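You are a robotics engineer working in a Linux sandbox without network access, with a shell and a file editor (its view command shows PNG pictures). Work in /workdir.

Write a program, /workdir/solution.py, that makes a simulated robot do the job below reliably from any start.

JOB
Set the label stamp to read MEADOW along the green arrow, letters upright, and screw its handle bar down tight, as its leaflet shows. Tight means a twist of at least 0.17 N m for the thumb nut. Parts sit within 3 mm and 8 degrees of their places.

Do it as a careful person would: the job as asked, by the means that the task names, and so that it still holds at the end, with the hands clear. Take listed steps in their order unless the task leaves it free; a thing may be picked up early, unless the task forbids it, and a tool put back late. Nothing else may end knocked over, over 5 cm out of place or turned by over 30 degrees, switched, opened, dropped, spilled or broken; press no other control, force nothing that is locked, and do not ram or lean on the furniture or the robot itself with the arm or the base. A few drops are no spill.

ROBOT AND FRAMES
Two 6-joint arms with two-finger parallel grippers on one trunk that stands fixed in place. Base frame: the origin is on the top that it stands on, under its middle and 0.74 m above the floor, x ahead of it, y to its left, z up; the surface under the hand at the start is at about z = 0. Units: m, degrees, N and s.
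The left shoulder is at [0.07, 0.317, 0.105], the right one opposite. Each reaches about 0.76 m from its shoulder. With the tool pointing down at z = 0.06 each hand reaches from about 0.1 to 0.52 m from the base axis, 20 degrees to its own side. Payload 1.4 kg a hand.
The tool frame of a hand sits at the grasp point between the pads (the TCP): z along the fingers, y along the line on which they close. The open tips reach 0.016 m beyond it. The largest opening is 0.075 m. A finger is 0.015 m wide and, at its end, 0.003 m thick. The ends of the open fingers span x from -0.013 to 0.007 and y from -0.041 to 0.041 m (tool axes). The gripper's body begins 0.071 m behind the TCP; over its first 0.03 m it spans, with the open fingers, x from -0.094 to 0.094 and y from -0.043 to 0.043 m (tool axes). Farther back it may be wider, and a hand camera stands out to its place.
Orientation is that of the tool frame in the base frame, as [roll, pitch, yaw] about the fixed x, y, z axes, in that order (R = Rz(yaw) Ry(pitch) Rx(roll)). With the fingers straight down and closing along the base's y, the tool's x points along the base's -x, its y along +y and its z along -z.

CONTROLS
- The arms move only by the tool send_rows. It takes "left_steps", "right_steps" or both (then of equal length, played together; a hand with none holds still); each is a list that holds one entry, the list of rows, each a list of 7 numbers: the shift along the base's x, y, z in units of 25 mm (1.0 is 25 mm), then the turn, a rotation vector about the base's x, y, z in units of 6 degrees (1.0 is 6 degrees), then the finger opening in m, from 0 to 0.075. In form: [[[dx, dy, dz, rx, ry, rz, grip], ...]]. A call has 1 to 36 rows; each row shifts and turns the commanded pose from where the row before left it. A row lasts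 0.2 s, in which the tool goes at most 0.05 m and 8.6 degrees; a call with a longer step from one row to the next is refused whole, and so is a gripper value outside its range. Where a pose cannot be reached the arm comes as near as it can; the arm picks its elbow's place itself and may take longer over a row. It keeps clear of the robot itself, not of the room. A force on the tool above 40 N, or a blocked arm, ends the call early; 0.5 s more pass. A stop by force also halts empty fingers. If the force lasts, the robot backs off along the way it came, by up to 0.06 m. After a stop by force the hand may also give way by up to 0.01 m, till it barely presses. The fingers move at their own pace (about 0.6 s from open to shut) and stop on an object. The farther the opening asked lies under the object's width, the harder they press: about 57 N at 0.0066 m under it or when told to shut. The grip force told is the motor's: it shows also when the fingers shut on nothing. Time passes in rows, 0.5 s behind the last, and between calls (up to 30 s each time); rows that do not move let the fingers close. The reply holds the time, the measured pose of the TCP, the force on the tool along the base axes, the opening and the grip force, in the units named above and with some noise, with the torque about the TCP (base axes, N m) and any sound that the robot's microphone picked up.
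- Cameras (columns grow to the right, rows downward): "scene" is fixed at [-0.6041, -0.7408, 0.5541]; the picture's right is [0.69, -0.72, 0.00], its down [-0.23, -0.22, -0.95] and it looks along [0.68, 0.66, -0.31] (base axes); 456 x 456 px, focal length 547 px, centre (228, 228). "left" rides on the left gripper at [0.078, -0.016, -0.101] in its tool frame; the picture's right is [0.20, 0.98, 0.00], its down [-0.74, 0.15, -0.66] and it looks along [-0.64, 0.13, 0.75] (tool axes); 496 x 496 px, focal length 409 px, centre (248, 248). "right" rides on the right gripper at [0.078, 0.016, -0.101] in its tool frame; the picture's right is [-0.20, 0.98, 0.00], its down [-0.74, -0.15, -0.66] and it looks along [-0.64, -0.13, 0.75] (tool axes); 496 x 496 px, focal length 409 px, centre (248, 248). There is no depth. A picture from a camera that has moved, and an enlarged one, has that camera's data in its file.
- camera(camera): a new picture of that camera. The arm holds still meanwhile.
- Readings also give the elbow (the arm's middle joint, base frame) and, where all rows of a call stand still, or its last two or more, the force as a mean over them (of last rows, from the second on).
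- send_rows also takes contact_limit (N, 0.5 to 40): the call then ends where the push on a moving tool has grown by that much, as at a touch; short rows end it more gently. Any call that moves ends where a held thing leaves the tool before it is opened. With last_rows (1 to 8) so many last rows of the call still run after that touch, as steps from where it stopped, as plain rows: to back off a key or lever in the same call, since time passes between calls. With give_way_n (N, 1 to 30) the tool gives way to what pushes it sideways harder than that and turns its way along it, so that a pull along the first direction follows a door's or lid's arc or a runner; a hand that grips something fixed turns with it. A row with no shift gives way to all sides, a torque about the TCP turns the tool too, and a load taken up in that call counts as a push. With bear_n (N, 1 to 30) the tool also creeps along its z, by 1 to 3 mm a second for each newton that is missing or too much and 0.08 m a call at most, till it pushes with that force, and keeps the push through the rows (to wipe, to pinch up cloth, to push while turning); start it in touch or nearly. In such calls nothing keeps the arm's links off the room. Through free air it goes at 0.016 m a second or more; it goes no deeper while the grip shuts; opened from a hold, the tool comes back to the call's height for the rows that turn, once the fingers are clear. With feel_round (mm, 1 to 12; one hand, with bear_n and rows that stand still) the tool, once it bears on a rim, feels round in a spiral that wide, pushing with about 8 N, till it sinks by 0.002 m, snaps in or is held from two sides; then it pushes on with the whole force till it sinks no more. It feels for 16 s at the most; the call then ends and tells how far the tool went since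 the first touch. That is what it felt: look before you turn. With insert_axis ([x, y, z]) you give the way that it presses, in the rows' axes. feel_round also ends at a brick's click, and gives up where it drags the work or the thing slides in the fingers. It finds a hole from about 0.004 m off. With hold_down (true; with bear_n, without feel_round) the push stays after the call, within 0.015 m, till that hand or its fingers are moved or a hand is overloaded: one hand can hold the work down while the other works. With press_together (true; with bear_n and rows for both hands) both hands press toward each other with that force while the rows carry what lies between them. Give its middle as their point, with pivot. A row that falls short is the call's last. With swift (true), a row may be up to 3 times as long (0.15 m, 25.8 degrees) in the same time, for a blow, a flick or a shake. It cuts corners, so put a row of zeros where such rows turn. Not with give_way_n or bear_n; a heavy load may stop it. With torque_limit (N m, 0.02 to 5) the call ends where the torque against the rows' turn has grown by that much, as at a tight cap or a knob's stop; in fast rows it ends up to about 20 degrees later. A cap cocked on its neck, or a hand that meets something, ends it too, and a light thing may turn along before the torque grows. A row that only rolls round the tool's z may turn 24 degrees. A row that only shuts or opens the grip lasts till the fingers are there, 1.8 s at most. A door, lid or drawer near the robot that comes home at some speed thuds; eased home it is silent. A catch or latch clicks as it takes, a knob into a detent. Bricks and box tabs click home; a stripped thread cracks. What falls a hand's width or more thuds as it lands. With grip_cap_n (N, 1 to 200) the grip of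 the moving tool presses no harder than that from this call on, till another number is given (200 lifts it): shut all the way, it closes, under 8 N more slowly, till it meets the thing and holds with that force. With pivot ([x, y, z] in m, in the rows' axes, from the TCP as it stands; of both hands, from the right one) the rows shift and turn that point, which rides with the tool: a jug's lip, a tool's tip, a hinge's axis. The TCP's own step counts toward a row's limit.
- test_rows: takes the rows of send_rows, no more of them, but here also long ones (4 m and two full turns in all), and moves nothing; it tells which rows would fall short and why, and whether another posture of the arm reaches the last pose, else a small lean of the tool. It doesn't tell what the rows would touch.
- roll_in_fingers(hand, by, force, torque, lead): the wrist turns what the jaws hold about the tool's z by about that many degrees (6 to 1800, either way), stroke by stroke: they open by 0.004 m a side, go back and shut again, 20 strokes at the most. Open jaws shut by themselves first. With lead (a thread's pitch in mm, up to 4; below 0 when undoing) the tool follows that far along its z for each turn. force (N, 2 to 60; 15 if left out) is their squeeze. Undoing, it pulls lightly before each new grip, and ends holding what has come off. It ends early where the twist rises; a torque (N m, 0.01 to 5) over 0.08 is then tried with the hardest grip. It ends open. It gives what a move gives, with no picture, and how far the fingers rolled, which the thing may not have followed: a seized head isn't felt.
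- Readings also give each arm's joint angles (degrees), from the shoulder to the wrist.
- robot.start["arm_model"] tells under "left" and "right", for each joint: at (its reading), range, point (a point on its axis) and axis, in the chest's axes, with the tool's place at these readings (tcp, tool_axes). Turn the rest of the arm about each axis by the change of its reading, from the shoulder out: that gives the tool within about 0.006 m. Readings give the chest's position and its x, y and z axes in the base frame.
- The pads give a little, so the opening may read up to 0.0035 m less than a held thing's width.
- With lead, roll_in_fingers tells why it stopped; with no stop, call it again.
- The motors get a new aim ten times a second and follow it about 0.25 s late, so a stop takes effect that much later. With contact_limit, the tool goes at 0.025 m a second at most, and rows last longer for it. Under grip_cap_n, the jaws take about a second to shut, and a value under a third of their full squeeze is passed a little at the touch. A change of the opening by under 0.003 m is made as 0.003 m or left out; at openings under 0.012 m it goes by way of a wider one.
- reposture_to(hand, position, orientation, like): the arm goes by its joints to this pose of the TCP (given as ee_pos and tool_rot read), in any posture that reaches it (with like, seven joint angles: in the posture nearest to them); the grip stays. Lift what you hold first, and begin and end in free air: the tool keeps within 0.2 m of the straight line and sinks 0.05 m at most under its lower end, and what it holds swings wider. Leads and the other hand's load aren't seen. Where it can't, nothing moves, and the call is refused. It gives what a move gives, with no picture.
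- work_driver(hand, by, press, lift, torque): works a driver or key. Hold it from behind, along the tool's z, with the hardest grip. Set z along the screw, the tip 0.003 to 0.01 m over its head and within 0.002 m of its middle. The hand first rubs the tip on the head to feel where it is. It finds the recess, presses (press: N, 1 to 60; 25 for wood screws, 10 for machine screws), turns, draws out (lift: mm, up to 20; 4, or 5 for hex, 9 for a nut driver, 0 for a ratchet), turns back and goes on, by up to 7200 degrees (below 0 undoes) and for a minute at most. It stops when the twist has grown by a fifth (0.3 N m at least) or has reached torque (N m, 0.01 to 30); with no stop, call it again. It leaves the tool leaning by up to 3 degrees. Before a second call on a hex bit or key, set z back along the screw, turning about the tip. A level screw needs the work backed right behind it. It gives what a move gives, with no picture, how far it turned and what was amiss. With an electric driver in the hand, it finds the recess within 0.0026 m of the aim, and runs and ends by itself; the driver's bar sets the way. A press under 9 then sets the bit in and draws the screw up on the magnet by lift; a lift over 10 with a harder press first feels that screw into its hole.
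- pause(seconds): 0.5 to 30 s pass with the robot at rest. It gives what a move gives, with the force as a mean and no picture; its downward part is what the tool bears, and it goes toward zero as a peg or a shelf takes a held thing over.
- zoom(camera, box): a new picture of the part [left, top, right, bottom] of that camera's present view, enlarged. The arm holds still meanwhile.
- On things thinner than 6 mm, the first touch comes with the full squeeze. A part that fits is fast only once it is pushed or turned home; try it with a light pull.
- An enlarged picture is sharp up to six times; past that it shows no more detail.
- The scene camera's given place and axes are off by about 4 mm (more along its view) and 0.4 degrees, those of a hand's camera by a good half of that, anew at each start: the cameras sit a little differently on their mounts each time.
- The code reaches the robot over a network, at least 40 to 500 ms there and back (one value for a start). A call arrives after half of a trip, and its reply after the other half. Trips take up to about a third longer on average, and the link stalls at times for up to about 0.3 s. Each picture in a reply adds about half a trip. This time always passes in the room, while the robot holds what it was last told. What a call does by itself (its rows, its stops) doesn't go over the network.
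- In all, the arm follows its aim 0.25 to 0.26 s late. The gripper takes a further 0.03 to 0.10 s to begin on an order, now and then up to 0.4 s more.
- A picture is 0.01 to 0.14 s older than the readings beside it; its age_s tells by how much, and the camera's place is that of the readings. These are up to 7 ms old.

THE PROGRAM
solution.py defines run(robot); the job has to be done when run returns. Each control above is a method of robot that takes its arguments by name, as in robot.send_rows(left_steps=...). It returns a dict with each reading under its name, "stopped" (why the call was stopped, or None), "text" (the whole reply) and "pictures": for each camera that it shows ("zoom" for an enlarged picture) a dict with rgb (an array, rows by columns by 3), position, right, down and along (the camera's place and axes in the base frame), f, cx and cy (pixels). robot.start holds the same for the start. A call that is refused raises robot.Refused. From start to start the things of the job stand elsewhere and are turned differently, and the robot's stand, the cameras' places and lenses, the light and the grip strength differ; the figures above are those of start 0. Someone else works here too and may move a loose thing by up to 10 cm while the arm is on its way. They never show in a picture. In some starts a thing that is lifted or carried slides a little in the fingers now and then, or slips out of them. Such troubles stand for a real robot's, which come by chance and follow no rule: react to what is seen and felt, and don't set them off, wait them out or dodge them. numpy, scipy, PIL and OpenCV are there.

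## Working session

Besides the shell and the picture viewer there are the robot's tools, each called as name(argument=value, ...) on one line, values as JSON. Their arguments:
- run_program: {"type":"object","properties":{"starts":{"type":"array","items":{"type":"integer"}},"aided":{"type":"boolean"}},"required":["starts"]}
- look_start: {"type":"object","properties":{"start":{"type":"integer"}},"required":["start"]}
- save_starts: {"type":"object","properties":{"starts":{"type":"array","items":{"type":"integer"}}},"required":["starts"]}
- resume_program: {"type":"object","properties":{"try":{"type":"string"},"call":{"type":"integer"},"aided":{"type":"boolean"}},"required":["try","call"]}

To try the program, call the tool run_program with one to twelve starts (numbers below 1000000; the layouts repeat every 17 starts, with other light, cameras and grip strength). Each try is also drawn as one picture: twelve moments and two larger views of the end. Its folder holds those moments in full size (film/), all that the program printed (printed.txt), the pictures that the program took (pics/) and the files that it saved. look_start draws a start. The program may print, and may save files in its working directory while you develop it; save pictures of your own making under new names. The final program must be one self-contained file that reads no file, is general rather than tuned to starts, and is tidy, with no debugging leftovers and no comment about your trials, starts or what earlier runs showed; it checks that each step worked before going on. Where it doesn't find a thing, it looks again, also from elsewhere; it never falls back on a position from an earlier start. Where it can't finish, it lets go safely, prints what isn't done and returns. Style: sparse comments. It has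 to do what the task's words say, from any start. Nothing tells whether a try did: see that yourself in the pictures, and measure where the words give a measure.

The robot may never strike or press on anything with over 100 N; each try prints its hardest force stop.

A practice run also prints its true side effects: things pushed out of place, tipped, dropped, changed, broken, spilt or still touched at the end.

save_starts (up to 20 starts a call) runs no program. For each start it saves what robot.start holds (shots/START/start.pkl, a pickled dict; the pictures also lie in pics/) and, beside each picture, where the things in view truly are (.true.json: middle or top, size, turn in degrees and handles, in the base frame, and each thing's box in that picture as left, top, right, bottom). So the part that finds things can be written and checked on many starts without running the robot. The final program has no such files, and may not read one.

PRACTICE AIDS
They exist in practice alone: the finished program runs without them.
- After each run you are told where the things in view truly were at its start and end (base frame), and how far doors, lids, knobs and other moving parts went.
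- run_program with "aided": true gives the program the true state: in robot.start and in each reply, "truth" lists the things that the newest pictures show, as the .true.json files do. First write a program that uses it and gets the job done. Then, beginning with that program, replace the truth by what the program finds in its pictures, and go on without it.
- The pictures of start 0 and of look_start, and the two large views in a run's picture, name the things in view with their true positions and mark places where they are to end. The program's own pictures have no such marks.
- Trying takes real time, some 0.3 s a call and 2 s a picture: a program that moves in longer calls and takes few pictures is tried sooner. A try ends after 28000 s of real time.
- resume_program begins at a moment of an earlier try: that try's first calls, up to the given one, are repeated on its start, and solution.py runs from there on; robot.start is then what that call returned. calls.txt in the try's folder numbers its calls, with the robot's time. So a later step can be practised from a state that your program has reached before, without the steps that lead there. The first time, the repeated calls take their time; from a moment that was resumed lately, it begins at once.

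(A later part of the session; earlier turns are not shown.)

View /tmp/v1.png

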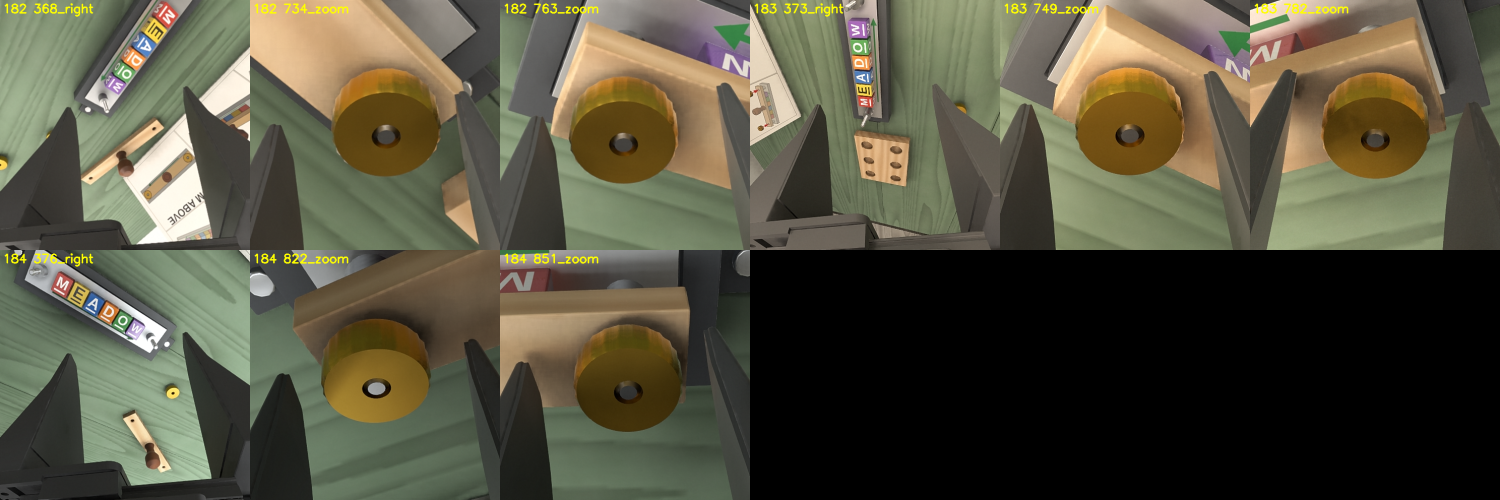

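View /tmp/v2.png

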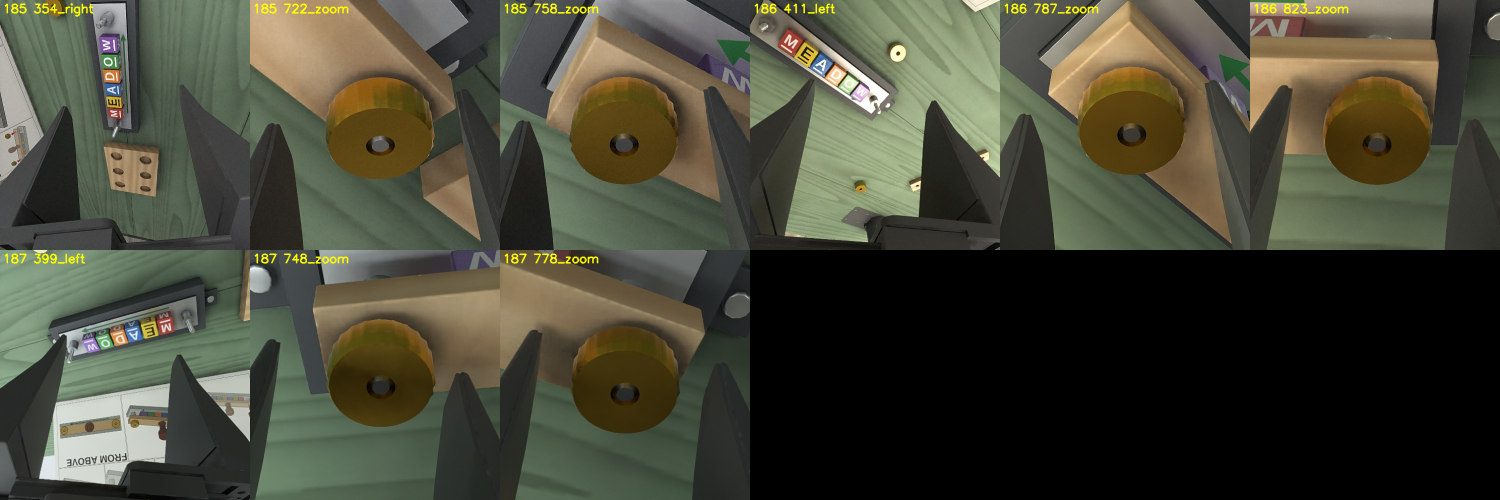

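```bash
cd /workdir && cat src/7_job.py
```

```text
# ---------------------------------------------------------------- picking up and setting down

class Handler(Finder):
    def stops(self, thing, ground, rests, step=30):
        """Poses in which the thing can be set down on free spots between the arms."""
        grid = np.array([shift(x, y) for x in np.arange(0.14, 0.47, 0.01) for y in np.arange(-0.35, 0.351, 0.01)])
        free = ground.room(grid, np.r_[ring(0.015, 0, n=6), ring(0.03, 0, n=10)], 6) > -1 * MM
        spots = []
        for p in sorted(grid[free & self.bare(grid[:, :3, 3]), :3, 3],
                        key=lambda p: max(norm(p - arm.chain.base) for arm in self.arms)):
            if all(norm(p - s) > 0.045 + 0.3 * abs(p[1]) for s in spots):
                spots.append(p)
        if not spots:
            raise Setback("no free spot on the table")
        stops = np.array([pose(rz(a), p) @ X for p in spots[:24] for a in range(0, 360, step) for X in rests])
        return stops[ground.room(stops, thing.bulk, 10) > -1 * MM]

    def plan(self, thing, goals, lift):
        """The arm and grasp to pick the thing with, and where it goes: a goal, or a stop for a new grasp. Or None."""
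        grasps, ground = GRASPS[thing.kind], self.ground(thing)
        here = grasp_costs(self.arms, grasps, thing.pose[None], ground, 0.012, 0.6)[0] + thing.shunned
        there = 1.5 * grasp_costs(self.arms, grasps, goals, self.ground(thing, *self.blocks), lift)
        there[:, :, ~grasps.final] = np.inf
        stops, costs, checked = np.zeros((0, 4, 4)), None, set()
        while len(checked) < 60:
            direct, to_go = here + there.min(0), there.min(0)
            onward = np.full((1, *here.shape), np.inf)
            if direct.min() > 9 and costs is None:
                rests = thing.rests()[:1 if thing.pose[2, 2] > 0.7 else 6]
                stops = self.stops(thing, ground, rests, 90 if thing.kind == "nut" else 30)
                costs = grasp_costs(self.arms, grasps, stops, ground, 0.012)
            for _ in range(4 if len(stops) else 0):
                onward = costs + 6 + (costs + to_go).min((1, 2), keepdims=True)
                to_go = np.minimum(to_go, onward.min(0))
            total = np.minimum(direct, here + onward.min(0))
            a, k = np.unravel_index(total.argmin(), total.shape)
            if np.isinf(total[a, k]):
                break
            arm, last = self.arms[a], total[a, k] == direct[a, k]
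            i = (there if last else onward)[:, a, k].argmin()
            self.use(arm)
            arm.opening = grasps.width[k] + PLAY
            if (a, k) not in checked:
                checked.add((a, k))
                here[a, k] += arm.cramped(thing.pose @ grasps.poses[k])
            elif (a, k, last, i) not in checked:
                checked.add((a, k, last, i))
                (there if last else costs)[i, a, k] += arm.cramped((goals if last else stops)[i] @ grasps.poses[k])
            else:
                return (arm, k, i, None) if last else (arm, k, None, stops[i])
        return None

    def drag(self, thing):
        """Draws a thing that no grasp reaches into the open, with the fingertips on its top."""
        ground, planned = self.ground(thing), thing.pose
        P = carry(planned, thing.points)
        top = P[P[:, 2] > P[:, 2].max() - 2 * MM].mean(0)
        tips = np.array([tool_pose(h, a, top, 0, -6.5 * MM * np.sign(a))
                         for h, a in options(range(0, 360, 15), range(-40, 51, 10)).T])
        moves = np.array([shift(*rz(a) @ EX * length) for a in range(0, 360, 15) for length in (0.035, 0.055)])
        costs = grasp_costs(self.arms, Grasps(tips, 0.008 - PLAY), np.array([shift(), *moves]), ground, 0.012)
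        costs = costs[1:] + costs[0]
        for cost, move in zip(costs, moves):
            way = np.array([shift(*u * move[:3, 3]) @ planned for u in (0.25, 0.5, 0.75, 1)])
            reach = min(norm(top + move[:3, 3] - arm.chain.base) for arm in self.arms)
            cost += 300 * np.mean(np.subtract(*ground.under(way, thing.bulk, ground.grown[2])) < -2 * MM)
            cost += 40 * np.mean([ground.under(move, ring(r, 0) + top, ground.grown[6])[1] > 0 for r in (0.03, 0.045)])
            cost += 200 * max(abs(reach - 0.32) - 0.12, 0)
        for _ in range(40):
            m, a, k = np.unravel_index(costs.argmin(), costs.shape)
            if np.isinf(costs[m, a, k]):
                break
            arm, touch = self.arms[a], inv(planned) @ tips[k]
            self.use(arm)
            arm.opening = 0.008
            if np.isinf(arm.cramped(tips[k])):
                costs[:, a, k] = np.inf
            elif np.isinf(arm.cramped(moves[m] @ tips[k])):
                costs[m, a, k] = np.inf
            else:
                self.approach(arm, thing, shift(z=3 * MM) @ tips[k])
                arm.settle(shift(z=3 * MM) @ thing.pose @ touch, TIP, 1.5 * MM)
                T = shift(z=-7 * MM) @ thing.pose @ touch
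                arm.follow([*arm.line(T), *arm.line(moves[m] @ T, T)], 0.004, press=True)
                thing.lose(carry(moves[m], thing.centre))
                return arm.follow(arm.rise(arm.tool(), 0.04), 0.012)

    def confirm(self, arm, thing, planned):
        """Checks that the thing is still at its planned pose, unless it is hidden from here."""
        if self.gone(arm, thing, arm.see(), 0.012):
            thing.lose(carry(planned, thing.middle))
            raise Setback(f"the {thing.name} is not where it was")
        distance, angle = apart(planned, thing.pose)
        if distance > 0.012 or angle > 8:
            raise Setback(f"the {thing.name} has moved")

    def approach(self, arm, thing, T):
        """Brings the empty hand down to T, looking twice whether the thing is still there."""
        planned = thing.pose
        self.travel(arm, arm.tool(arm.rise(T, 0.04)[-1]))
        self.confirm(arm, thing, planned)
        T = thing.pose @ inv(planned) @ T
        arm.follow([*arm.rise(T, 0.025)[::-1], arm.joints(T)], 0.012)
        self.confirm(arm, thing, planned)

    def close_on(self, arm, T, force):
        arm.settle(T, 0.6 * TIP, 0.9 * MM)
        if norm(arm.miss(T, 0.6 * TIP, arm.q)[:3]) > 5 * MM:
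            raise Setback(f"the {arm.hand} hand does not get to its place")
        arm.grip(0, grip_cap_n=force)

    def shun(self, arm, thing, grasp, cost):
        """Adds to what this grasp, and those like it, will cost this arm."""
        alike = norm((GRASPS[thing.kind].poses - grasp).reshape(-1, 16)) < 0.3
        thing.shunned = thing.shunned + cost * np.outer([a is arm for a in self.arms], alike)

    def pick(self, arm, thing, k, sure):
        grasps = GRASPS[thing.kind]
        grasp, width = grasps.poses[k], grasps.width[k]
        self.use(arm)
        arm.opening = width + PLAY
        self.shun(arm, thing, grasp, 2.0)
        self.approach(arm, thing, thing.pose @ grasp)
        self.close_on(arm, thing.pose @ grasp, grasps.force)
        if not width - 0.006 < arm.width < width + 0.004:
            thing.lose(thing.centre)
            raise Setback(f"missed the {thing.name}")
        arm.load, arm.grasp, arm.hold = thing, grasp, inv(arm.tool()) @ thing.pose
        arm.hold[1, 3] -= carry(arm.hold, thing.middle)[1]
        arm.follow(arm.rise(arm.tool(), 0.03), 0.012)
        self.check_hold(arm, sure)
        self.shun(arm, thing, grasp, -2.0)

    def release(self, arm):
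        thing, arm.load = arm.load, None
        if thing:
            thing.put(arm.tool() @ arm.hold, 3 * MM, 4, 2 * MM, 3)
        arm.grip(max(arm.width, 0.024) + 0.016)
        arm.follow(arm.rise(arm.tool(), 0.033), 0.012)

    def set_down(self, arm, X):
        thing = arm.load
        self.travel(arm, arm.tool(arm.rise(X @ inv(arm.hold), 0.03)[-1]))
        self.check_hold(arm, False)
        T = X @ inv(arm.hold)
        T[2, 3] += max(2 * MM - carry(T, self.swept(arm)[:-len(thing.bulk)])[:, 2].min(), 0)
        arm.follow([*arm.rise(T, 0.02)[::-1], *arm.line(shift(z=-3 * MM) @ T, T)], 0.006, press=True)
        self.release(arm)
        thing.put(thing.flat(thing.pose), 3 * MM, 4)
        self.confirm(arm, thing, thing.pose)

    def put_aside(self, arm):
        """Sets the load down on a free spot: flat if the hand can, else as it hangs."""
        thing, ground = arm.load, self.ground()
        hanging = ry(-10) @ DOWN @ arm.hold[:3, :3]
        hanging = pose(hanging, -hanging @ thing.middle)
        hanging[2, 3] -= carry(hanging, thing.points)[:, 2].min()
        stops = self.stops(thing, ground, [*thing.rests(), hanging])
        lifted = shift(z=4 * MM) @ stops
        costs = grasp_costs([arm], Grasps([inv(arm.hold)], arm.width), lifted, ground, 0.012, 0.6)[:, 0, 0]
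        costs += 5 * (stops[:, 2, 2] < 0.7) + 30 * (np.abs(stops[:, 2, :3]).max(1) < 0.995)
        costs += 10 * norm(stops[:, :3, 3] - arm.tool()[:3, 3])
        if not np.isfinite(costs).any():
            raise Setback(f"nowhere to put the {thing.name}")
        self.set_down(arm, stops[costs.argmin()])

    def free_hands(self):
        """After a setback: sets down what a hand still holds, and lifts the open hand off."""
        arm = self.active
        arm.note(self.robot.pause(seconds=1))
        try:
            self.check_grip(arm)
        except Setback:
            pass
        if arm.load:
            self.shun(arm, arm.load, arm.grasp, 1.5)
            self.put_aside(arm)
        elif not arm.opening:
            self.release(arm)

    def let_go(self):
        """The last resort: lowers a load straight down onto what is under it."""
        arm = self.active
        if arm.load:
            room = self.ground().room(arm.tool(), self.swept(arm), 2)
            arm.follow(arm.line(shift(z=-room) @ arm.tool()), 0.008)
            self.release(arm)

    def make_room(self, thing):
        """At first only has the thing and its neighbours looked at anew; the next time, drags it."""
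        thing.stuck = not thing.stuck
        if not thing.stuck:
            return self.drag(thing)
        for other in [t for t in self.parts if t.known and not t.carrier and norm(t.centre - thing.centre) < 0.1]:
            other.lose(other.centre)
        self.find([thing], self.parts)

    def fetch(self, thing, places, lift):
        """Gets the thing into a hand, in a grasp that reaches one of the places, given in the frame."""
        for _ in range(6):
            plan = self.plan(thing, self.frame.pose @ places, lift)
            if not plan:
                self.make_room(thing)
                break
            arm, k, goal, stop = plan
            self.pick(arm, thing, k, stop is None)
            if stop is None:
                return arm, places[goal]
            self.set_down(arm, stop)
        raise Setback(f"found no good grasp of the {thing.name}")


# ---------------------------------------------------------------- the job

class Job(Handler):
    # The torque reading at which a nut is left; it includes the wrist's friction.
    TIGHT = 0.36
    NUT_SEAT = (COLLAR_TOP + BAR_THICK) * MM

    def __init__(self, robot):
        super().__init__(robot)
        self.proofread, self.tight = False, []

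    def see_stamp(self, arm, views):
        """Takes the frame, and the bar once it is on, as landmarks."""
        return any([self.sight(arm, t, views) for t in (self.frame, self.bar) if t is self.frame or t.carrier])

    def sits(self, arm, thing, place, view, height):
        """Whether the thing shows on this place in the frame; if so, it is taken to ride there from now on."""
        thing.put(place, 0.6 * MM, 3, 4 * MM, 3, self.frame)
        if self.sight(arm, thing, self.with_close_up(arm, thing, view)[-1:]):
            d = gap(place, thing.seat)
            turned = norm(d[3:5] if thing.kind == "nut" else d[3:])
            if norm(d[:2]) < 2 * MM and -8 * MM < d[2] < height and turned < 6 * DEG:
                return True
        thing.lose(thing.centre)
        return False

    def with_close_up(self, arm, thing, view):
        P = carry(inv(arm.camera()), thing.centre)
        return [view] if thing is self.bar else [view, self.close_up(arm, view, P, thing.radius + 0.016)]

    def see_load_and_stamp(self, arm):
        for _ in range(2):
            if self.see_stamp(arm, self.check_hold(arm)):
                return
            self.frame.loosen(2 * MM, 1)
        raise Setback("cannot make out the frame")

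    def line_up(self, arm, entry, clear, within):
        """Holds the load just over its entry pose, given in the frame, so that the shoulder alone lowers it there."""
        def target():
            return self.frame.pose @ entry @ inv(arm.hold)

        self.travel(arm, arm.tool(arm.rise(target(), clear)[-1]))
        for attempt in range(6):
            self.see_load_and_stamp(arm)
            distance, angle = apart(inv(arm.hold), arm.grasp)
            if distance > 8 * MM or angle > 12:
                raise Setback(f"the {arm.load.name} has slid in the fingers")
            if attempt == 0:
                arm.follow(arm.line(shift(z=5 * MM) @ target()), 0.008)
            if arm.settle(target(), arm.hold[:3, 3], within * (1 + attempt / 4), 5 * MM) and attempt:
                break
        if norm(arm.miss(target(), arm.hold[:3, 3], arm.q)[:2]) > 3.5 * MM:
            raise Setback(f"cannot line the {arm.load.name} up")
        return target()

    def push(self, arm, T, depth):
        """Lowers the load from over its entry at T by depth and presses it home; gives how far short it stays."""
        point, home = arm.hold[:3, 3], shift(z=-depth) @ T
        q = arm.q.copy()
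        while arm.miss(T, point, q)[2] < 3 * MM:
            q[1] += 0.05
        arm.follow([q, *arm.line(shift(z=-8 * MM) @ home, arm.tool(q))], 0.004, press=True)
        for size in (0.8, 1.5, 2.2):
            if -arm.miss(home, point, arm.q)[2] < 2 * MM:
                break
            wiggle = [(0, 0.4, 0, np.sin(a), np.cos(a), 2 * np.sin(a / 2)) for a in np.linspace(0, 4 * np.pi, 17)]
            arm.send([*arm.aim + size * np.array(wiggle), arm.aim])
        self.frame.loosen(0.7 * MM, 0.3)
        self.check_hold(arm, False)
        return (inv(self.frame.pose) @ arm.tool() @ arm.hold)[2, 3]

    def insert(self, thing, places, depth, clear, height=1.6 * MM):
        """Brings the thing down by depth onto one of the places, given in the frame, and checks that it sits there."""
        self.find([self.frame])
        for _ in range(2):  # it may be there already, if it slipped out just above
            X = inv(self.frame.pose) @ (thing.pose if thing.known else shift(*thing.last))
            place = min(places, key=lambda place: apart(place, X) @ np.array([1, 1e-5]))
            off = norm((place - X)[:2, 3])
            near = (off < 0.006 and apart(place, X)[1] < 15) if thing.known else off < 0.03
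            if near and self.inspect([(thing, place)], height):
                return
            if thing.known:
                break
            self.find([thing])
        arm, place = self.fetch(thing, places, depth + 0.008)
        for _ in range(3):
            T = self.line_up(arm, shift(z=depth) @ place, clear, 0.5 * MM)
            if self.push(arm, T, depth) < place[2, 3] + 4 * MM:
                break
            arm.follow(arm.rise(arm.tool(), 0.025), 0.008)
        else:
            raise Setback(f"the {thing.name} does not go in")
        self.release(arm)
        view = arm.see()
        self.see_stamp(arm, [view])
        if not self.sits(arm, thing, place, view, height):
            raise Setback(f"the {thing.name} does not sit right")

    def inspect(self, seats, height):
        """Looks from up to three places whether each thing sits on its place."""
        used = set()
        for _ in range(3):
            arm = self.go_and_look(sum(self.around((self.frame.pose @ X)[:3, 3], 0.04) for _, X in seats), used)
            view = arm.see()
            if self.see_stamp(arm, [view]):
                seats = [(thing, place) for thing, place in seats if not self.sits(arm, thing, place, view, height)]
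            if not seats:
                return True
        return False

    def pocket(self, block):
        return shift((self.blocks.index(block) - 2.5) * POCKET_PITCH * MM, 0, -SHANK * MM)

    def set_letter(self, block):
        self.insert(block, self.pocket(block)[None], SHANK * MM, 0.022)

    def read_word(self):
        self.proofread = self.inspect([(block, self.pocket(block)) for block in self.blocks], 2.2 * MM)

    def set_bar(self):
        places = np.array([pose(rz(a), COLLAR_TOP * MM * EZ) for a in (0, 180)])
        self.insert(self.bar, places, (STUD_TOP - COLLAR_TOP) * MM, 0.015)

    def set_nut(self, nut):
        taken = [np.sign(other.seat[0, 3]) for other in self.nuts if other.carrier]
        places = [pose(rz(a), np.array([side * STUD_X, 0, STUD_TOP - 8]) * MM)
                  for side in (-1, 1) if side not in taken for a in range(0, 360, 15)]
        self.insert(nut, np.array(places), 8 * MM, 0.015, 4 * MM)

    def circle(self, nut):
        """The arm that can go farthest round the nut, and its tool poses there in clockwise order."""
        ground, choices = self.ground(nut), []
        for lean in (0, 10, 20, 30):
            poses = np.array([tool_pose(-h, lean, 9 * MM * EZ, 4.5 * MM) for h in range(0, 360, 4)])
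            costs = grasp_costs(self.arms, Grasps(poses, 24.6 * MM), self.upright(nut)[None], ground, 0.01)[0]
            for arm, blocked in zip(self.arms, np.isinf(costs)):
                order = np.roll(np.arange(len(poses)), -blocked.argmax())
                arc = max(np.split(order, np.flatnonzero(blocked[order])), key=len)[3:-2]
                choices.append((len(arc) * (1 - lean / 45) + 5 * (arm is self.active), arm, poses[arc]))
        _, arm, poses = max(choices, key=lambda choice: choice[0])
        if len(poses) < 12:
            raise Setback(f"cannot turn the {nut.name}")
        return arm, poses

    def see_nut(self, arm, nut):
        """Measures how far down its stud the nut is."""
        self.frame.loosen(0.5 * MM, 0.2)
        nut.loosen(0.15 * MM, 0, 0.6 * MM, 0.5)
        views = self.with_close_up(arm, nut, arm.see())
        self.see_stamp(arm, views)
        if not self.sight(arm, nut, views[-1:]):
            nut.lose(nut.centre)
            raise Setback(f"the {nut.name} is not on its stud")

    def upright(self, nut):
        return pose(self.frame.pose[:3, :3], nut.pose[:3, 3])

    def screw(self, nut):
        """Runs the nut down in long, light strokes, then tightens it in short ones with a hard grip."""
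        arm, grasps = self.circle(nut)
        self.use(arm)
        arm.opening, snug = 0.042, nut in self.tight
        rolls = arm.joints(self.upright(nut) @ grasps)[:, 5]
        middle = min(np.abs(rolls - 16).argmin(), len(grasps) - 9)
        T = self.upright(nut) @ grasps[middle if snug else 0]
        self.travel(arm, arm.tool(arm.rise(T, 0.025)[-1]))
        self.see_nut(arm, nut)
        for _ in range(50):
            path, first = arm.joints(self.upright(nut) @ grasps), middle if snug else 0
            at = np.abs(path[:, 5] - arm.q[5]).argmin()
            back = np.linspace(at, first, abs(at - first) + 1).round().astype(int)
            arm.follow(path[back], 0.04 if at != first else 0.01)
            arm.take_aim()
            self.see_nut(arm, nut)
            self.close_on(arm, self.upright(nut) @ grasps[first], 200 if snug else 10)
            if not 0.02 < arm.width < 0.028:
                raise Setback(f"missed the {nut.name}")
            path, down = arm.joints(self.upright(nut) @ grasps), nut.seat[2, 3] < self.NUT_SEAT + 2 * MM
            if snug:
                twist = self.tighten(arm, arm.joints(self.upright(nut) @ grasps[first:first + 9]))
            else:
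                twist = arm.twist if arm.follow(path, torque_limit=0.1) else 0.2
            arm.grip(0.042)
            if snug and twist >= self.TIGHT:
                self.release(arm)
                if not down:
                    raise Setback(f"the {nut.name} jams before it is down")
                return self.tight.append(nut)
            snug = down and twist > 0.12
        raise Setback(f"the {nut.name} does not tighten")

    def tighten(self, arm, path):
        """Turns on in small steps till two readings in a row are high enough; gives the last twist."""
        steps = np.linspace(0, len(path) - 1, 2 * len(path) - 1)[1:]
        path = np.array([np.interp(steps, range(len(path)), column) for column in (path - path[0] + arm.q).T]).T
        for aim in arm.ahead(path)[0]:
            arm.send([aim] * 2)
            twist = arm.twist
            if twist >= self.TIGHT:
                arm.note(self.robot.pause(seconds=0.5))
                twist = (twist + arm.twist) / 2
            if twist >= self.TIGHT or arm.width < 0.0215:
                break
        return twist

    def left_to_do(self):
        """The open steps in their order, as (words, action, arguments)."""
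        steps = [(not self.surveyed, "finding the parts", self.survey)]
        steps += [(not b.carrier, f"setting the {b.name}", self.set_letter, b) for b in self.blocks]
        steps += [(not self.proofread, "checking the word", self.read_word),
                  (not self.bar.carrier, "laying the handle bar on", self.set_bar)]
        for nut in self.nuts:
            steps += [(not nut.carrier, f"putting the {nut.name} on", self.set_nut, nut),
                      (nut not in self.tight, f"tightening the {nut.name}", self.screw, nut)]
        if self.tight:
            first = self.tight[0]
            steps += [(self.tight.count(first) < 2, f"retightening the {first.name}", self.screw, first)]
        return [step[1:] for step in steps if step[0]]

    def attempt(self, action, *arguments):
        try:
            action(*arguments)
            return True
        except (Setback, self.robot.Refused, ValueError, TypeError, IndexError, cv2.error) as setback:
            print("Setback:", setback)
            for arm in self.arms:
                arm.aim = arm.aim if isinstance(setback, Setback) else None
            return False

    def work(self):
        tries = Counter()
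        while self.left_to_do() and not any(arm.load for arm in self.arms):
            steps = self.left_to_do()
            if steps[0][1] == self.set_letter:
                # A stubborn letter lets others go first; the leaflet sets them three at a time.
                steps = sorted((step for step in steps if step[1] == self.set_letter),
                               key=lambda step: tries[step[0]] // 3 + self.blocks.index(step[2]) // 3 * 2)
            words, *step = steps[0]
            tries[words] += 1
            if tries[words] > 12:
                break
            if not self.attempt(*step):
                any(self.attempt(action) for action in (self.free_hands, self.free_hands, self.let_go))
        for arm in sorted(self.arms, key=lambda arm: arm is not self.active):
            if arm.load:
                self.attempt(self.release, arm)
            self.attempt(self.park, arm)
        left = [words for words, *_ in self.left_to_do()]
        print("Not done: " + "; ".join(left) if left else "Done: the stamp reads MEADOW and both thumb nuts are tight.")


def run(robot):
    Job(robot).work()
```

```bash
cd /workdir && cat src/4_plan.py src/5_world.py
```

```text
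# ---------------------------------------------------------------- grasps and room

class Grasps:
    """Tool poses in a part's frame, each with the part's width there and whether it can be set in place so."""

    def __init__(self, poses, width, final=True, cost=0.0, force=30):
        self.poses, self.force = np.zeros((0, 4, 4)), force
        self.width, self.final, self.cost = [], np.zeros(0, bool), []
        self.add(poses, width, final, cost)

    def add(self, poses, width, final, cost):
        self.poses = np.vstack([self.poses, poses])
        self.width, self.final, self.cost = (np.r_[old, np.broadcast_to(new, len(poses))] for old, new in
                                             ((self.width, width), (self.final, final), (self.cost, cost)))
        return self


def tool_pose(heading, lean, point, depth=0.0, aside=0.0):
    """The jaws close along a level axis, about which the tool leans; the fingertips reach `depth` past the point."""
    R = rz(heading) @ ry(-lean) @ DOWN
    return pose(R, point + R @ (np.array([aside, 0, depth]) - TIP))


def options(*ranges):
    return np.array(np.meshgrid(*ranges)).reshape(len(ranges), -1)


def block_grasps():
    heading, lean, aside = choices = options(range(0, 360, 90), range(-180, 180, 10), (-5, 0, 3))
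    across = heading % 180 == 0
    final = across & (abs(lean - 10) <= 20) & (aside == 3 * ((heading == 180) & (lean < 20)))
    poses = [tool_pose(h, a, 25.5 * MM * EZ, 2 * MM * (s >= 0), s * MM) for h, a, s in choices.T]
    ends = [pose(rx(90)) @ tool_pose(h, a, 17 * MM * EY, 3 * MM) for h, a in options((0, 180), range(-180, 180, 10)).T]
    sides = Grasps(poses, np.where(across, 24 * MM, 20 * MM), final, aside ** 2 / 12)
    return sides.add(ends, BLOCK_TOP * MM, False, 1.5)


def bar_grasps():
    heading, lean = choices = options(range(0, 360, 15), range(-130, 131, 10))
    askew = abs(heading % 180 - 90)
    poses = [tool_pose(h, a, 48 * MM * EZ, 9 * MM) for h, a in choices.T]
    return Grasps(poses, 29.6 * MM, (askew <= 30) & (abs(lean - 15) <= 15), askew / 12, 45)


def nut_grasps():
    heading, lean = options(range(0, 360, 15), range(-180, 180, 10))
    slope, below = np.sin(lean * DEG), abs(lean) > 90
    depth, aside = np.where(below, 3 - 1.7 * abs(slope), 5 - 2.5 * abs(slope)), below * 5.5 * slope
    poses = [tool_pose(h, a, 9 * MM * EZ, d * MM, s * MM) for h, a, d, s in zip(heading, lean, depth, aside)]
    return Grasps(poses, 24.6 * MM, abs(lean - 5) <= 5)


GRASPS = {"block": block_grasps(), "bar": bar_grasps(), "nut": nut_grasps()}
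PLAY = 0.018


class Ground:
    """Heights of all that stands on the table, grown sideways by a few margins, and the way past the table's rim."""
    CELL, CORNER, SIZE = 0.002, np.array([-0.3, -0.9]), np.array([650, 900])

    def __init__(self, bodies, rim):
        height, outside = np.zeros(self.SIZE, np.float32), np.ones(self.SIZE, np.uint8)
        for P in sorted(bodies, key=lambda P: P[:, 2].max()):
            self.paint(height, P, float(P[:, 2].max()))
        self.grown = {m: cv2.dilate(height, cv2.getStructuringElement(cv2.MORPH_ELLIPSE, (m + 1, m + 1)))
                      for m in (2, 6, 10, 20)}
        self.paint(outside, rim, 0)
        self.outside = cv2.distanceTransform(outside, cv2.DIST_L2, 3) * self.CELL

    def paint(self, grid, P, value):
        outline = cv2.convexHull(np.int32((P[:, 1::-1] - self.CORNER[::-1]) / self.CELL * 16))
        cv2.fillConvexPoly(grid, outline, value, shift=4)

    def under(self, T, points, grid):
        P = np.float32(points) @ np.float32(T[..., :3, :3]).swapaxes(-1, -2) + np.float32(T[..., None, :3, 3])
        cell = np.clip(np.int32((P[..., :2] - np.float32(self.CORNER)) / self.CELL + 0.5), 0, self.SIZE - 1)
        return P[..., 2], grid[cell[..., 0], cell[..., 1]]

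    def room(self, T, points, margin):
        """For each pose in T, the least height of the points over the grown ground."""
        return np.subtract(*self.under(T, points, self.grown[margin])).min(-1)

    def overhang(self, T, points):
        """How far the points reach past the table as far as it was seen; a wall may stand there."""
        return self.under(T, points, self.outside)[1].max(-1)

    def hand_cost(self, T, opening, camera):
        fingers, body = gripper_points(opening, camera)
        overhang = self.overhang(T, body)
        fits = (self.room(T, fingers, 2) > 1 * MM) & (self.room(T, body, 6) > 4 * MM) & (overhang < 0.07)
        cost = 3.0 * (self.room(T, fingers, 6) < 1 * MM) + 4.0 * (self.room(T, body, 10) < 8 * MM)
        return np.where(fits, cost + 1.5 * (self.room(T, body, 20) < 15 * MM) + 1000 * overhang, np.inf)


def grasp_costs(arms, grasps, poses, ground, lift, slant=0.2):
    """What each grasp costs with the part at each pose: an array by pose, arm and grasp; inf where it is impossible."""
    up = poses[:, 2, :3] @ grasps.poses[:, :3, 1:3].transpose(2, 1, 0)
    pairs = np.argwhere((np.abs(up[0]) < slant) & (up[1] < -0.5))
    costs = np.full((len(poses), len(arms), len(grasps.poses)), np.inf)
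    for part in np.array_split(pairs, len(pairs) // 3000 + 1):
        i, k = part.T
        T = poses[i] @ grasps.poses[k]
        awkward = (np.arccos(np.clip(-T[:, 2, 2], -1, 1)) / DEG / 18) ** 2 + (T[:, 2, 1] / 0.15) ** 2 + grasps.cost[k]
        for a, arm in enumerate(arms):
            q, lifted = arm.joints(T), arm.joints(shift(z=lift) @ T)
            margin = np.minimum(arm.chain.margin(q), arm.chain.margin(lifted))
            stretch = np.maximum(q[:, 1] - 55, 0) / 15 + np.maximum(-arm.side * q[:, 0] - 62, 0) / 4
            stretch += 0.6 * np.maximum(2.5 - arm.chain.ease(lifted), 0)
            for width in np.unique(grasps.width):
                ok = (margin > 2.5) & (grasps.width[k] == width)
                room = ground.hand_cost(T[ok], width + PLAY, arm.mount[:3, 3])
                costs[i[ok], a, k[ok]] = room + awkward[ok] + 4 / margin[ok] + stretch[ok]
    return costs


# ---------------------------------------------------------------- looking and moving among the things

class Bench:
    def __init__(self, robot):
        self.robot, self.belief = robot, Belief()
        self.arms = [Arm(robot, hand, self.belief) for hand in ("left", "right")]
        self.active, self.refused = self.arms[1], set()
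        self.frame = Thing(self.belief, "stamp frame", "frame", frame_shape())
        self.holder = Thing(self.belief, "letter holder", "holder", holder_shape())
        self.leaflet = Thing(self.belief, "leaflet", "leaflet", leaflet_shape())
        self.blocks = [Thing(self.belief, "letter " + c, "block", block_shape(c), HUES[c]) for c in WORD]
        self.bar = Thing(self.belief, "handle bar", "bar", bar_shape())
        self.nuts = [Thing(self.belief, f"thumb nut {i}", "nut", nut_shape(), HUES["brass"]) for i in (1, 2)]
        self.parts = [*self.blocks, self.bar, *self.nuts]
        self.things = [self.frame, self.holder, self.leaflet, *self.parts]
        self.rim = np.vstack([ring(0.27, 0) + arm.chain.base for arm in self.arms])

    def standing(self, *but):
        return [t for t in self.things if t.known and t not in but and all(t is not arm.load for arm in self.arms)]

    def ground(self, *but):
        bodies = [carry(t.pose, solid.points) for t in self.standing(*but) for solid in t.shape.solids]
        rim = np.vstack([self.rim, *bodies])
        bodies += [ring(r, z) * MM for r, z in ((47, 45), (36, 85), (20, 600))]
        bodies += [ring(38, 400) * MM + arm.chain.base for arm in self.arms]
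        if self.bar.carrier and not self.frame.known:
            bodies.append(ring(0.12, 0.1) + self.frame.last)
        return Ground(bodies, rim)

    def screen(self, arm, views, thing, centre):
        """Tells the views what may hide the thing."""
        camera, tool = inv(arm.camera()), inv(arm.mount)
        blockers = [(solid, tool, 1.5 * MM) for solid in gripper_solids(arm.width)]
        if arm.load and arm.load is not thing:
            blockers += [(solid, tool @ arm.hold, 1.5 * MM) for solid in arm.load.shape.solids]
        for other in self.standing(thing, self.leaflet):
            if norm(other.centre - centre) < other.radius + thing.radius + 0.06 and other.carrier is not thing:
                blockers += [(solid, camera @ other.pose, 0.7 * MM) for solid in other.shape.solids
                             if solid.outside(carry(inv(other.pose), centre)) or thing.radius > 0.05]
        for view in views:
            view.blockers = blockers

    def close_up(self, arm, view, P, radius):
        """An enlarged picture of a ball round the point P in the camera."""
        half = np.clip(view.f * radius / P[2], 42, view.size.min() / 2)
        u, v = np.clip(view.project(P), half, view.size - half)
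        return arm.see([int(u - half), int(v - half), int(u + half), int(v + half)])

    def sight(self, arm, thing, views, drift=0.0):
        """Finds the thing near where it is thought to be, and learns from it. It may have shifted by `drift`."""
        self.screen(arm, views, thing, thing.centre)
        X, H = self.belief.expect(arm, thing)
        loose = H[:, thing.part] * drift * np.array([1, 1, 0, 0, 0, 0.5 / thing.radius])
        spread = H @ self.belief.P @ H.T * 4 + loose @ loose.T + np.diag([0.5 * MM] * 3 + [0.3 * DEG] * 3) ** 2
        upright, middle = X[:3, :3] @ thing.pose[2, :3], carry(X, thing.middle)
        reach = 3 + 1.5 * np.sqrt(np.linalg.eigvalsh(spread[:3, :3])[-1]) * views[0].f / max(middle[2], 0.05)
        doubt, step = min(np.sqrt(spread[3:, 3:].trace()) / DEG, 30), 0.1 / thing.radius
        turns = np.arange(-(doubt // step), doubt // step + 1) * step * DEG
        starts = slide(views[0], thing.shape, [about(middle, rot(upright * a)) @ X for a in turns], reach)
        fits = [Fit(views, thing.shape, Y, X, spread) for Y in [X] + [Y for _, Y in starts[:2]]]
        fit = max(fits, key=lambda fit: fit.share)
        if fit.share < 0.68 or fit.count < (30 if drift else 20):
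            return False
        return self.learn(arm, thing, fit, 25 if drift else 60) or (drift > 0 and self.adopt(arm, thing, fit))

    def gone(self, arm, thing, view, drift=0.0):
        """Whether the thing is not sighted although its place is in plain view."""
        if self.sight(arm, thing, [view], drift):
            return False
        return not thing.known or view.edges(thing.shape, inv(arm.camera()) @ thing.pose)[0][:, 9].sum() > 35

    def learn(self, arm, thing, fit, limit):
        """Takes the fit into the belief unless it is too far from what was expected."""
        if thing.kind == "nut":  # its spin cannot be seen
            fit.spin(bearing((inv(fit.X) @ inv(arm.camera()) @ thing.pose)[:3, 0]))
        noise = np.linalg.inv(fit.info + np.diag([1 / 0.05] * 3 + [1.0] * 3) ** 2)
        seen = nudge(fit.X, noise @ fit.pull)
        noise[3, 3] += (3 * DEG) ** 2 * (thing.kind == "bar")  # its roll is easily misjudged
        if self.belief.surprise(arm, thing, seen, noise) > limit:
            return False
        self.belief.update(arm, thing, seen, noise)
        arm.tuned = True
        thing.sightings += fit.share > 0.8
        return True

    def adopt(self, arm, thing, fit):
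        """Gives the thing a new place: flat on the table if the fit allows, else on or against something."""
        X, last = arm.camera() @ fit.X, thing.centre if thing.known else thing.last
        thing.put(thing.flat(X), 0.03, 20)
        if self.learn(arm, thing, fit, 25) or (thing.kind == "nut" and self.sight(arm, thing, fit.views)):
            return True
        thing.put(X, 0.02, 10, 0.02, 10)
        propped = self.ground(thing, self.leaflet).room(X, thing.points, 20) < 6 * MM
        if thing in self.parts and last is not None and propped and carry(X, thing.points)[:, 2].min() > -6 * MM:
            return self.learn(arm, thing, fit, 25)
        if fit.share > 0.95 and fit.count > 90:  # too clear to be a mistake, so the arm is misjudged
            self.belief.fade(arm.part, 1, arm.DOUBT / 2)
        thing.lose(last)
        self.refused.add(thing)
        return False

    def check_hold(self, arm, sure=True):
        """Measures how the load sits in the fingers, and gives the pictures."""
        thing, views = arm.load, [arm.see()]
        self.check_grip(arm)
        X = inv(arm.mount) @ arm.hold
        if thing.kind != "bar":
            views.append(self.close_up(arm, views[0], carry(X, thing.middle), thing.radius + 0.016))
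        self.screen(arm, views, thing, carry(arm.tool() @ arm.hold, thing.middle))
        across, spread = arm.hold[1, :3], np.zeros((6, 6))
        spread[:3, :3] = (5 * MM) ** 2 * (np.eye(3) - 0.97 * np.outer(across, across))
        spread[3:, 3:] = (3 * DEG) ** 2 * (np.eye(3) + 8 * np.outer(across, across))

        def worth(fit):
            distance, angle = apart(X, fit.X)
            return fit.share - 0.18 * (distance > 3 * MM or angle > 5) - 0.2 * (fit.count < 30)

        fits = [Fit(views[-1:], thing.shape, X, X, spread, reaches) for reaches in ((3, 2, 2), (9, 6, 4, 3, 2, 2))]
        if max(fit.share for fit in fits) < 0.88:
            swings = [inv(arm.mount) @ about(TIP / 2, ry(a) @ rz(b)) @ arm.hold
                      for a in range(-40, 41, 5) for b in ((0, -4, 4, -8, 8) if thing.kind == "bar" else (0,))]
            starts = slide(views[-1], thing.shape, swings, 0.1 * views[-1].f)
            fits += [Fit(views[-1:], thing.shape, Y, Y, spread, (14, 9, 6, 4, 3, 2, 2)) for _, Y in starts[:5]]
        fit = max(fits, key=worth)
        if worth(fit) > 0.62:
            arm.hold = arm.mount @ fit.X
        elif sure:
            raise Setback(f"cannot see how the {thing.name} is held")
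        return views

    def check_grip(self, arm):
        if arm.load and arm.width < 0.008:
            thing, arm.load = arm.load, None
            thing.lose(carry(arm.tool() @ arm.hold, thing.middle))
            raise Setback(f"the {thing.name} slipped out")

    def swept(self, arm):
        points = list(gripper_points(arm.width if arm.load else max(arm.width, arm.opening), arm.mount[:3, 3]))
        if arm.load:
            points.append(carry(arm.hold, arm.load.bulk))
        return np.vstack(points)

    def travel(self, arm, T, pace=0.04):
        """Goes up, across and down to the tool pose T; with the arm drawn in on the way if need be."""
        arm.take_aim()
        ground, points, here = self.ground(), self.swept(arm), arm.tool()
        if arm.chain.margin(arm.joints(T)) < -1:
            raise Setback(f"the {arm.hand} arm cannot reach")
        doubtful = []
        for level in (0.11, 0.14, 0.17, 0.08, 0.05):
            up, down = (arm.rise(A, max(level - carry(A, points)[:, 2].min(), 0.001)) for A in (here, T))
            for tuck in (None, (0, -2, -5, 0), arm.TUCKED[1:5], (-15, -5, -5, 0)):
                drawn_in = [] if tuck is None else [np.r_[q[0], tuck, q[5]] for q in (up[-1], down[-1])]
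                legs = zip([up[-1], *drawn_in], [*drawn_in, down[-1]])
                across = np.vstack([np.linspace(a, b, int(np.abs(b - a).max() / 2) + 2) for a, b in legs])
                poses = np.array([arm.tool(q) for q in across])
                room = np.minimum(ground.room(poses, points, 20), ground.room(poses, points, 2) - 0.01)
                overhang = ground.overhang(poses, points)
                fault = (max(min(0.008, room[0] - 0.002, room[-1] - 0.002) - room.min(), 0)
                         + max(overhang.max() - overhang[[0, -1]].max() - 0.003, 0)
                         + max(min(level - 0.01, 0.1) - min(carry(A, points)[:, 2].min() for A in poses), 0))
                way = np.array([*up, *across, *down[::-1], arm.joints(T)])
                if fault or level < 0.1:
                    doubtful.append((fault + 0.004 * (level < 0.1), way))
                elif self.open_way(arm, way):
                    return arm.follow(way, pace)
        for fault, way in sorted(doubtful, key=lambda way: way[0]):
            if fault < 0.012 and self.open_way(arm, way):
                return arm.follow(way, pace / 2)
        raise NoWay(f"no free way for the {arm.hand} arm")

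    def open_way(self, arm, way):
        length = np.cumsum(np.r_[0, norm(np.diff(way, axis=0))])
        checks = way[np.searchsorted(length, np.linspace(0.03, 0.999, 30) * length[-1])]
        return not arm.barred(np.clip(arm.ahead(checks)[0], arm.chain.low + 0.3, arm.chain.high - 0.3))

    def park(self, arm):
        q = arm.TUCKED + [50 * arm.side, 0, 0, 0, 0, 0]
        if np.abs(arm.q - q).max() > 5:
            self.travel(arm, arm.tool(q))

    def use(self, arm):
        self.active = arm
        for other in self.arms:
            if other is not arm:
                self.park(other)
```

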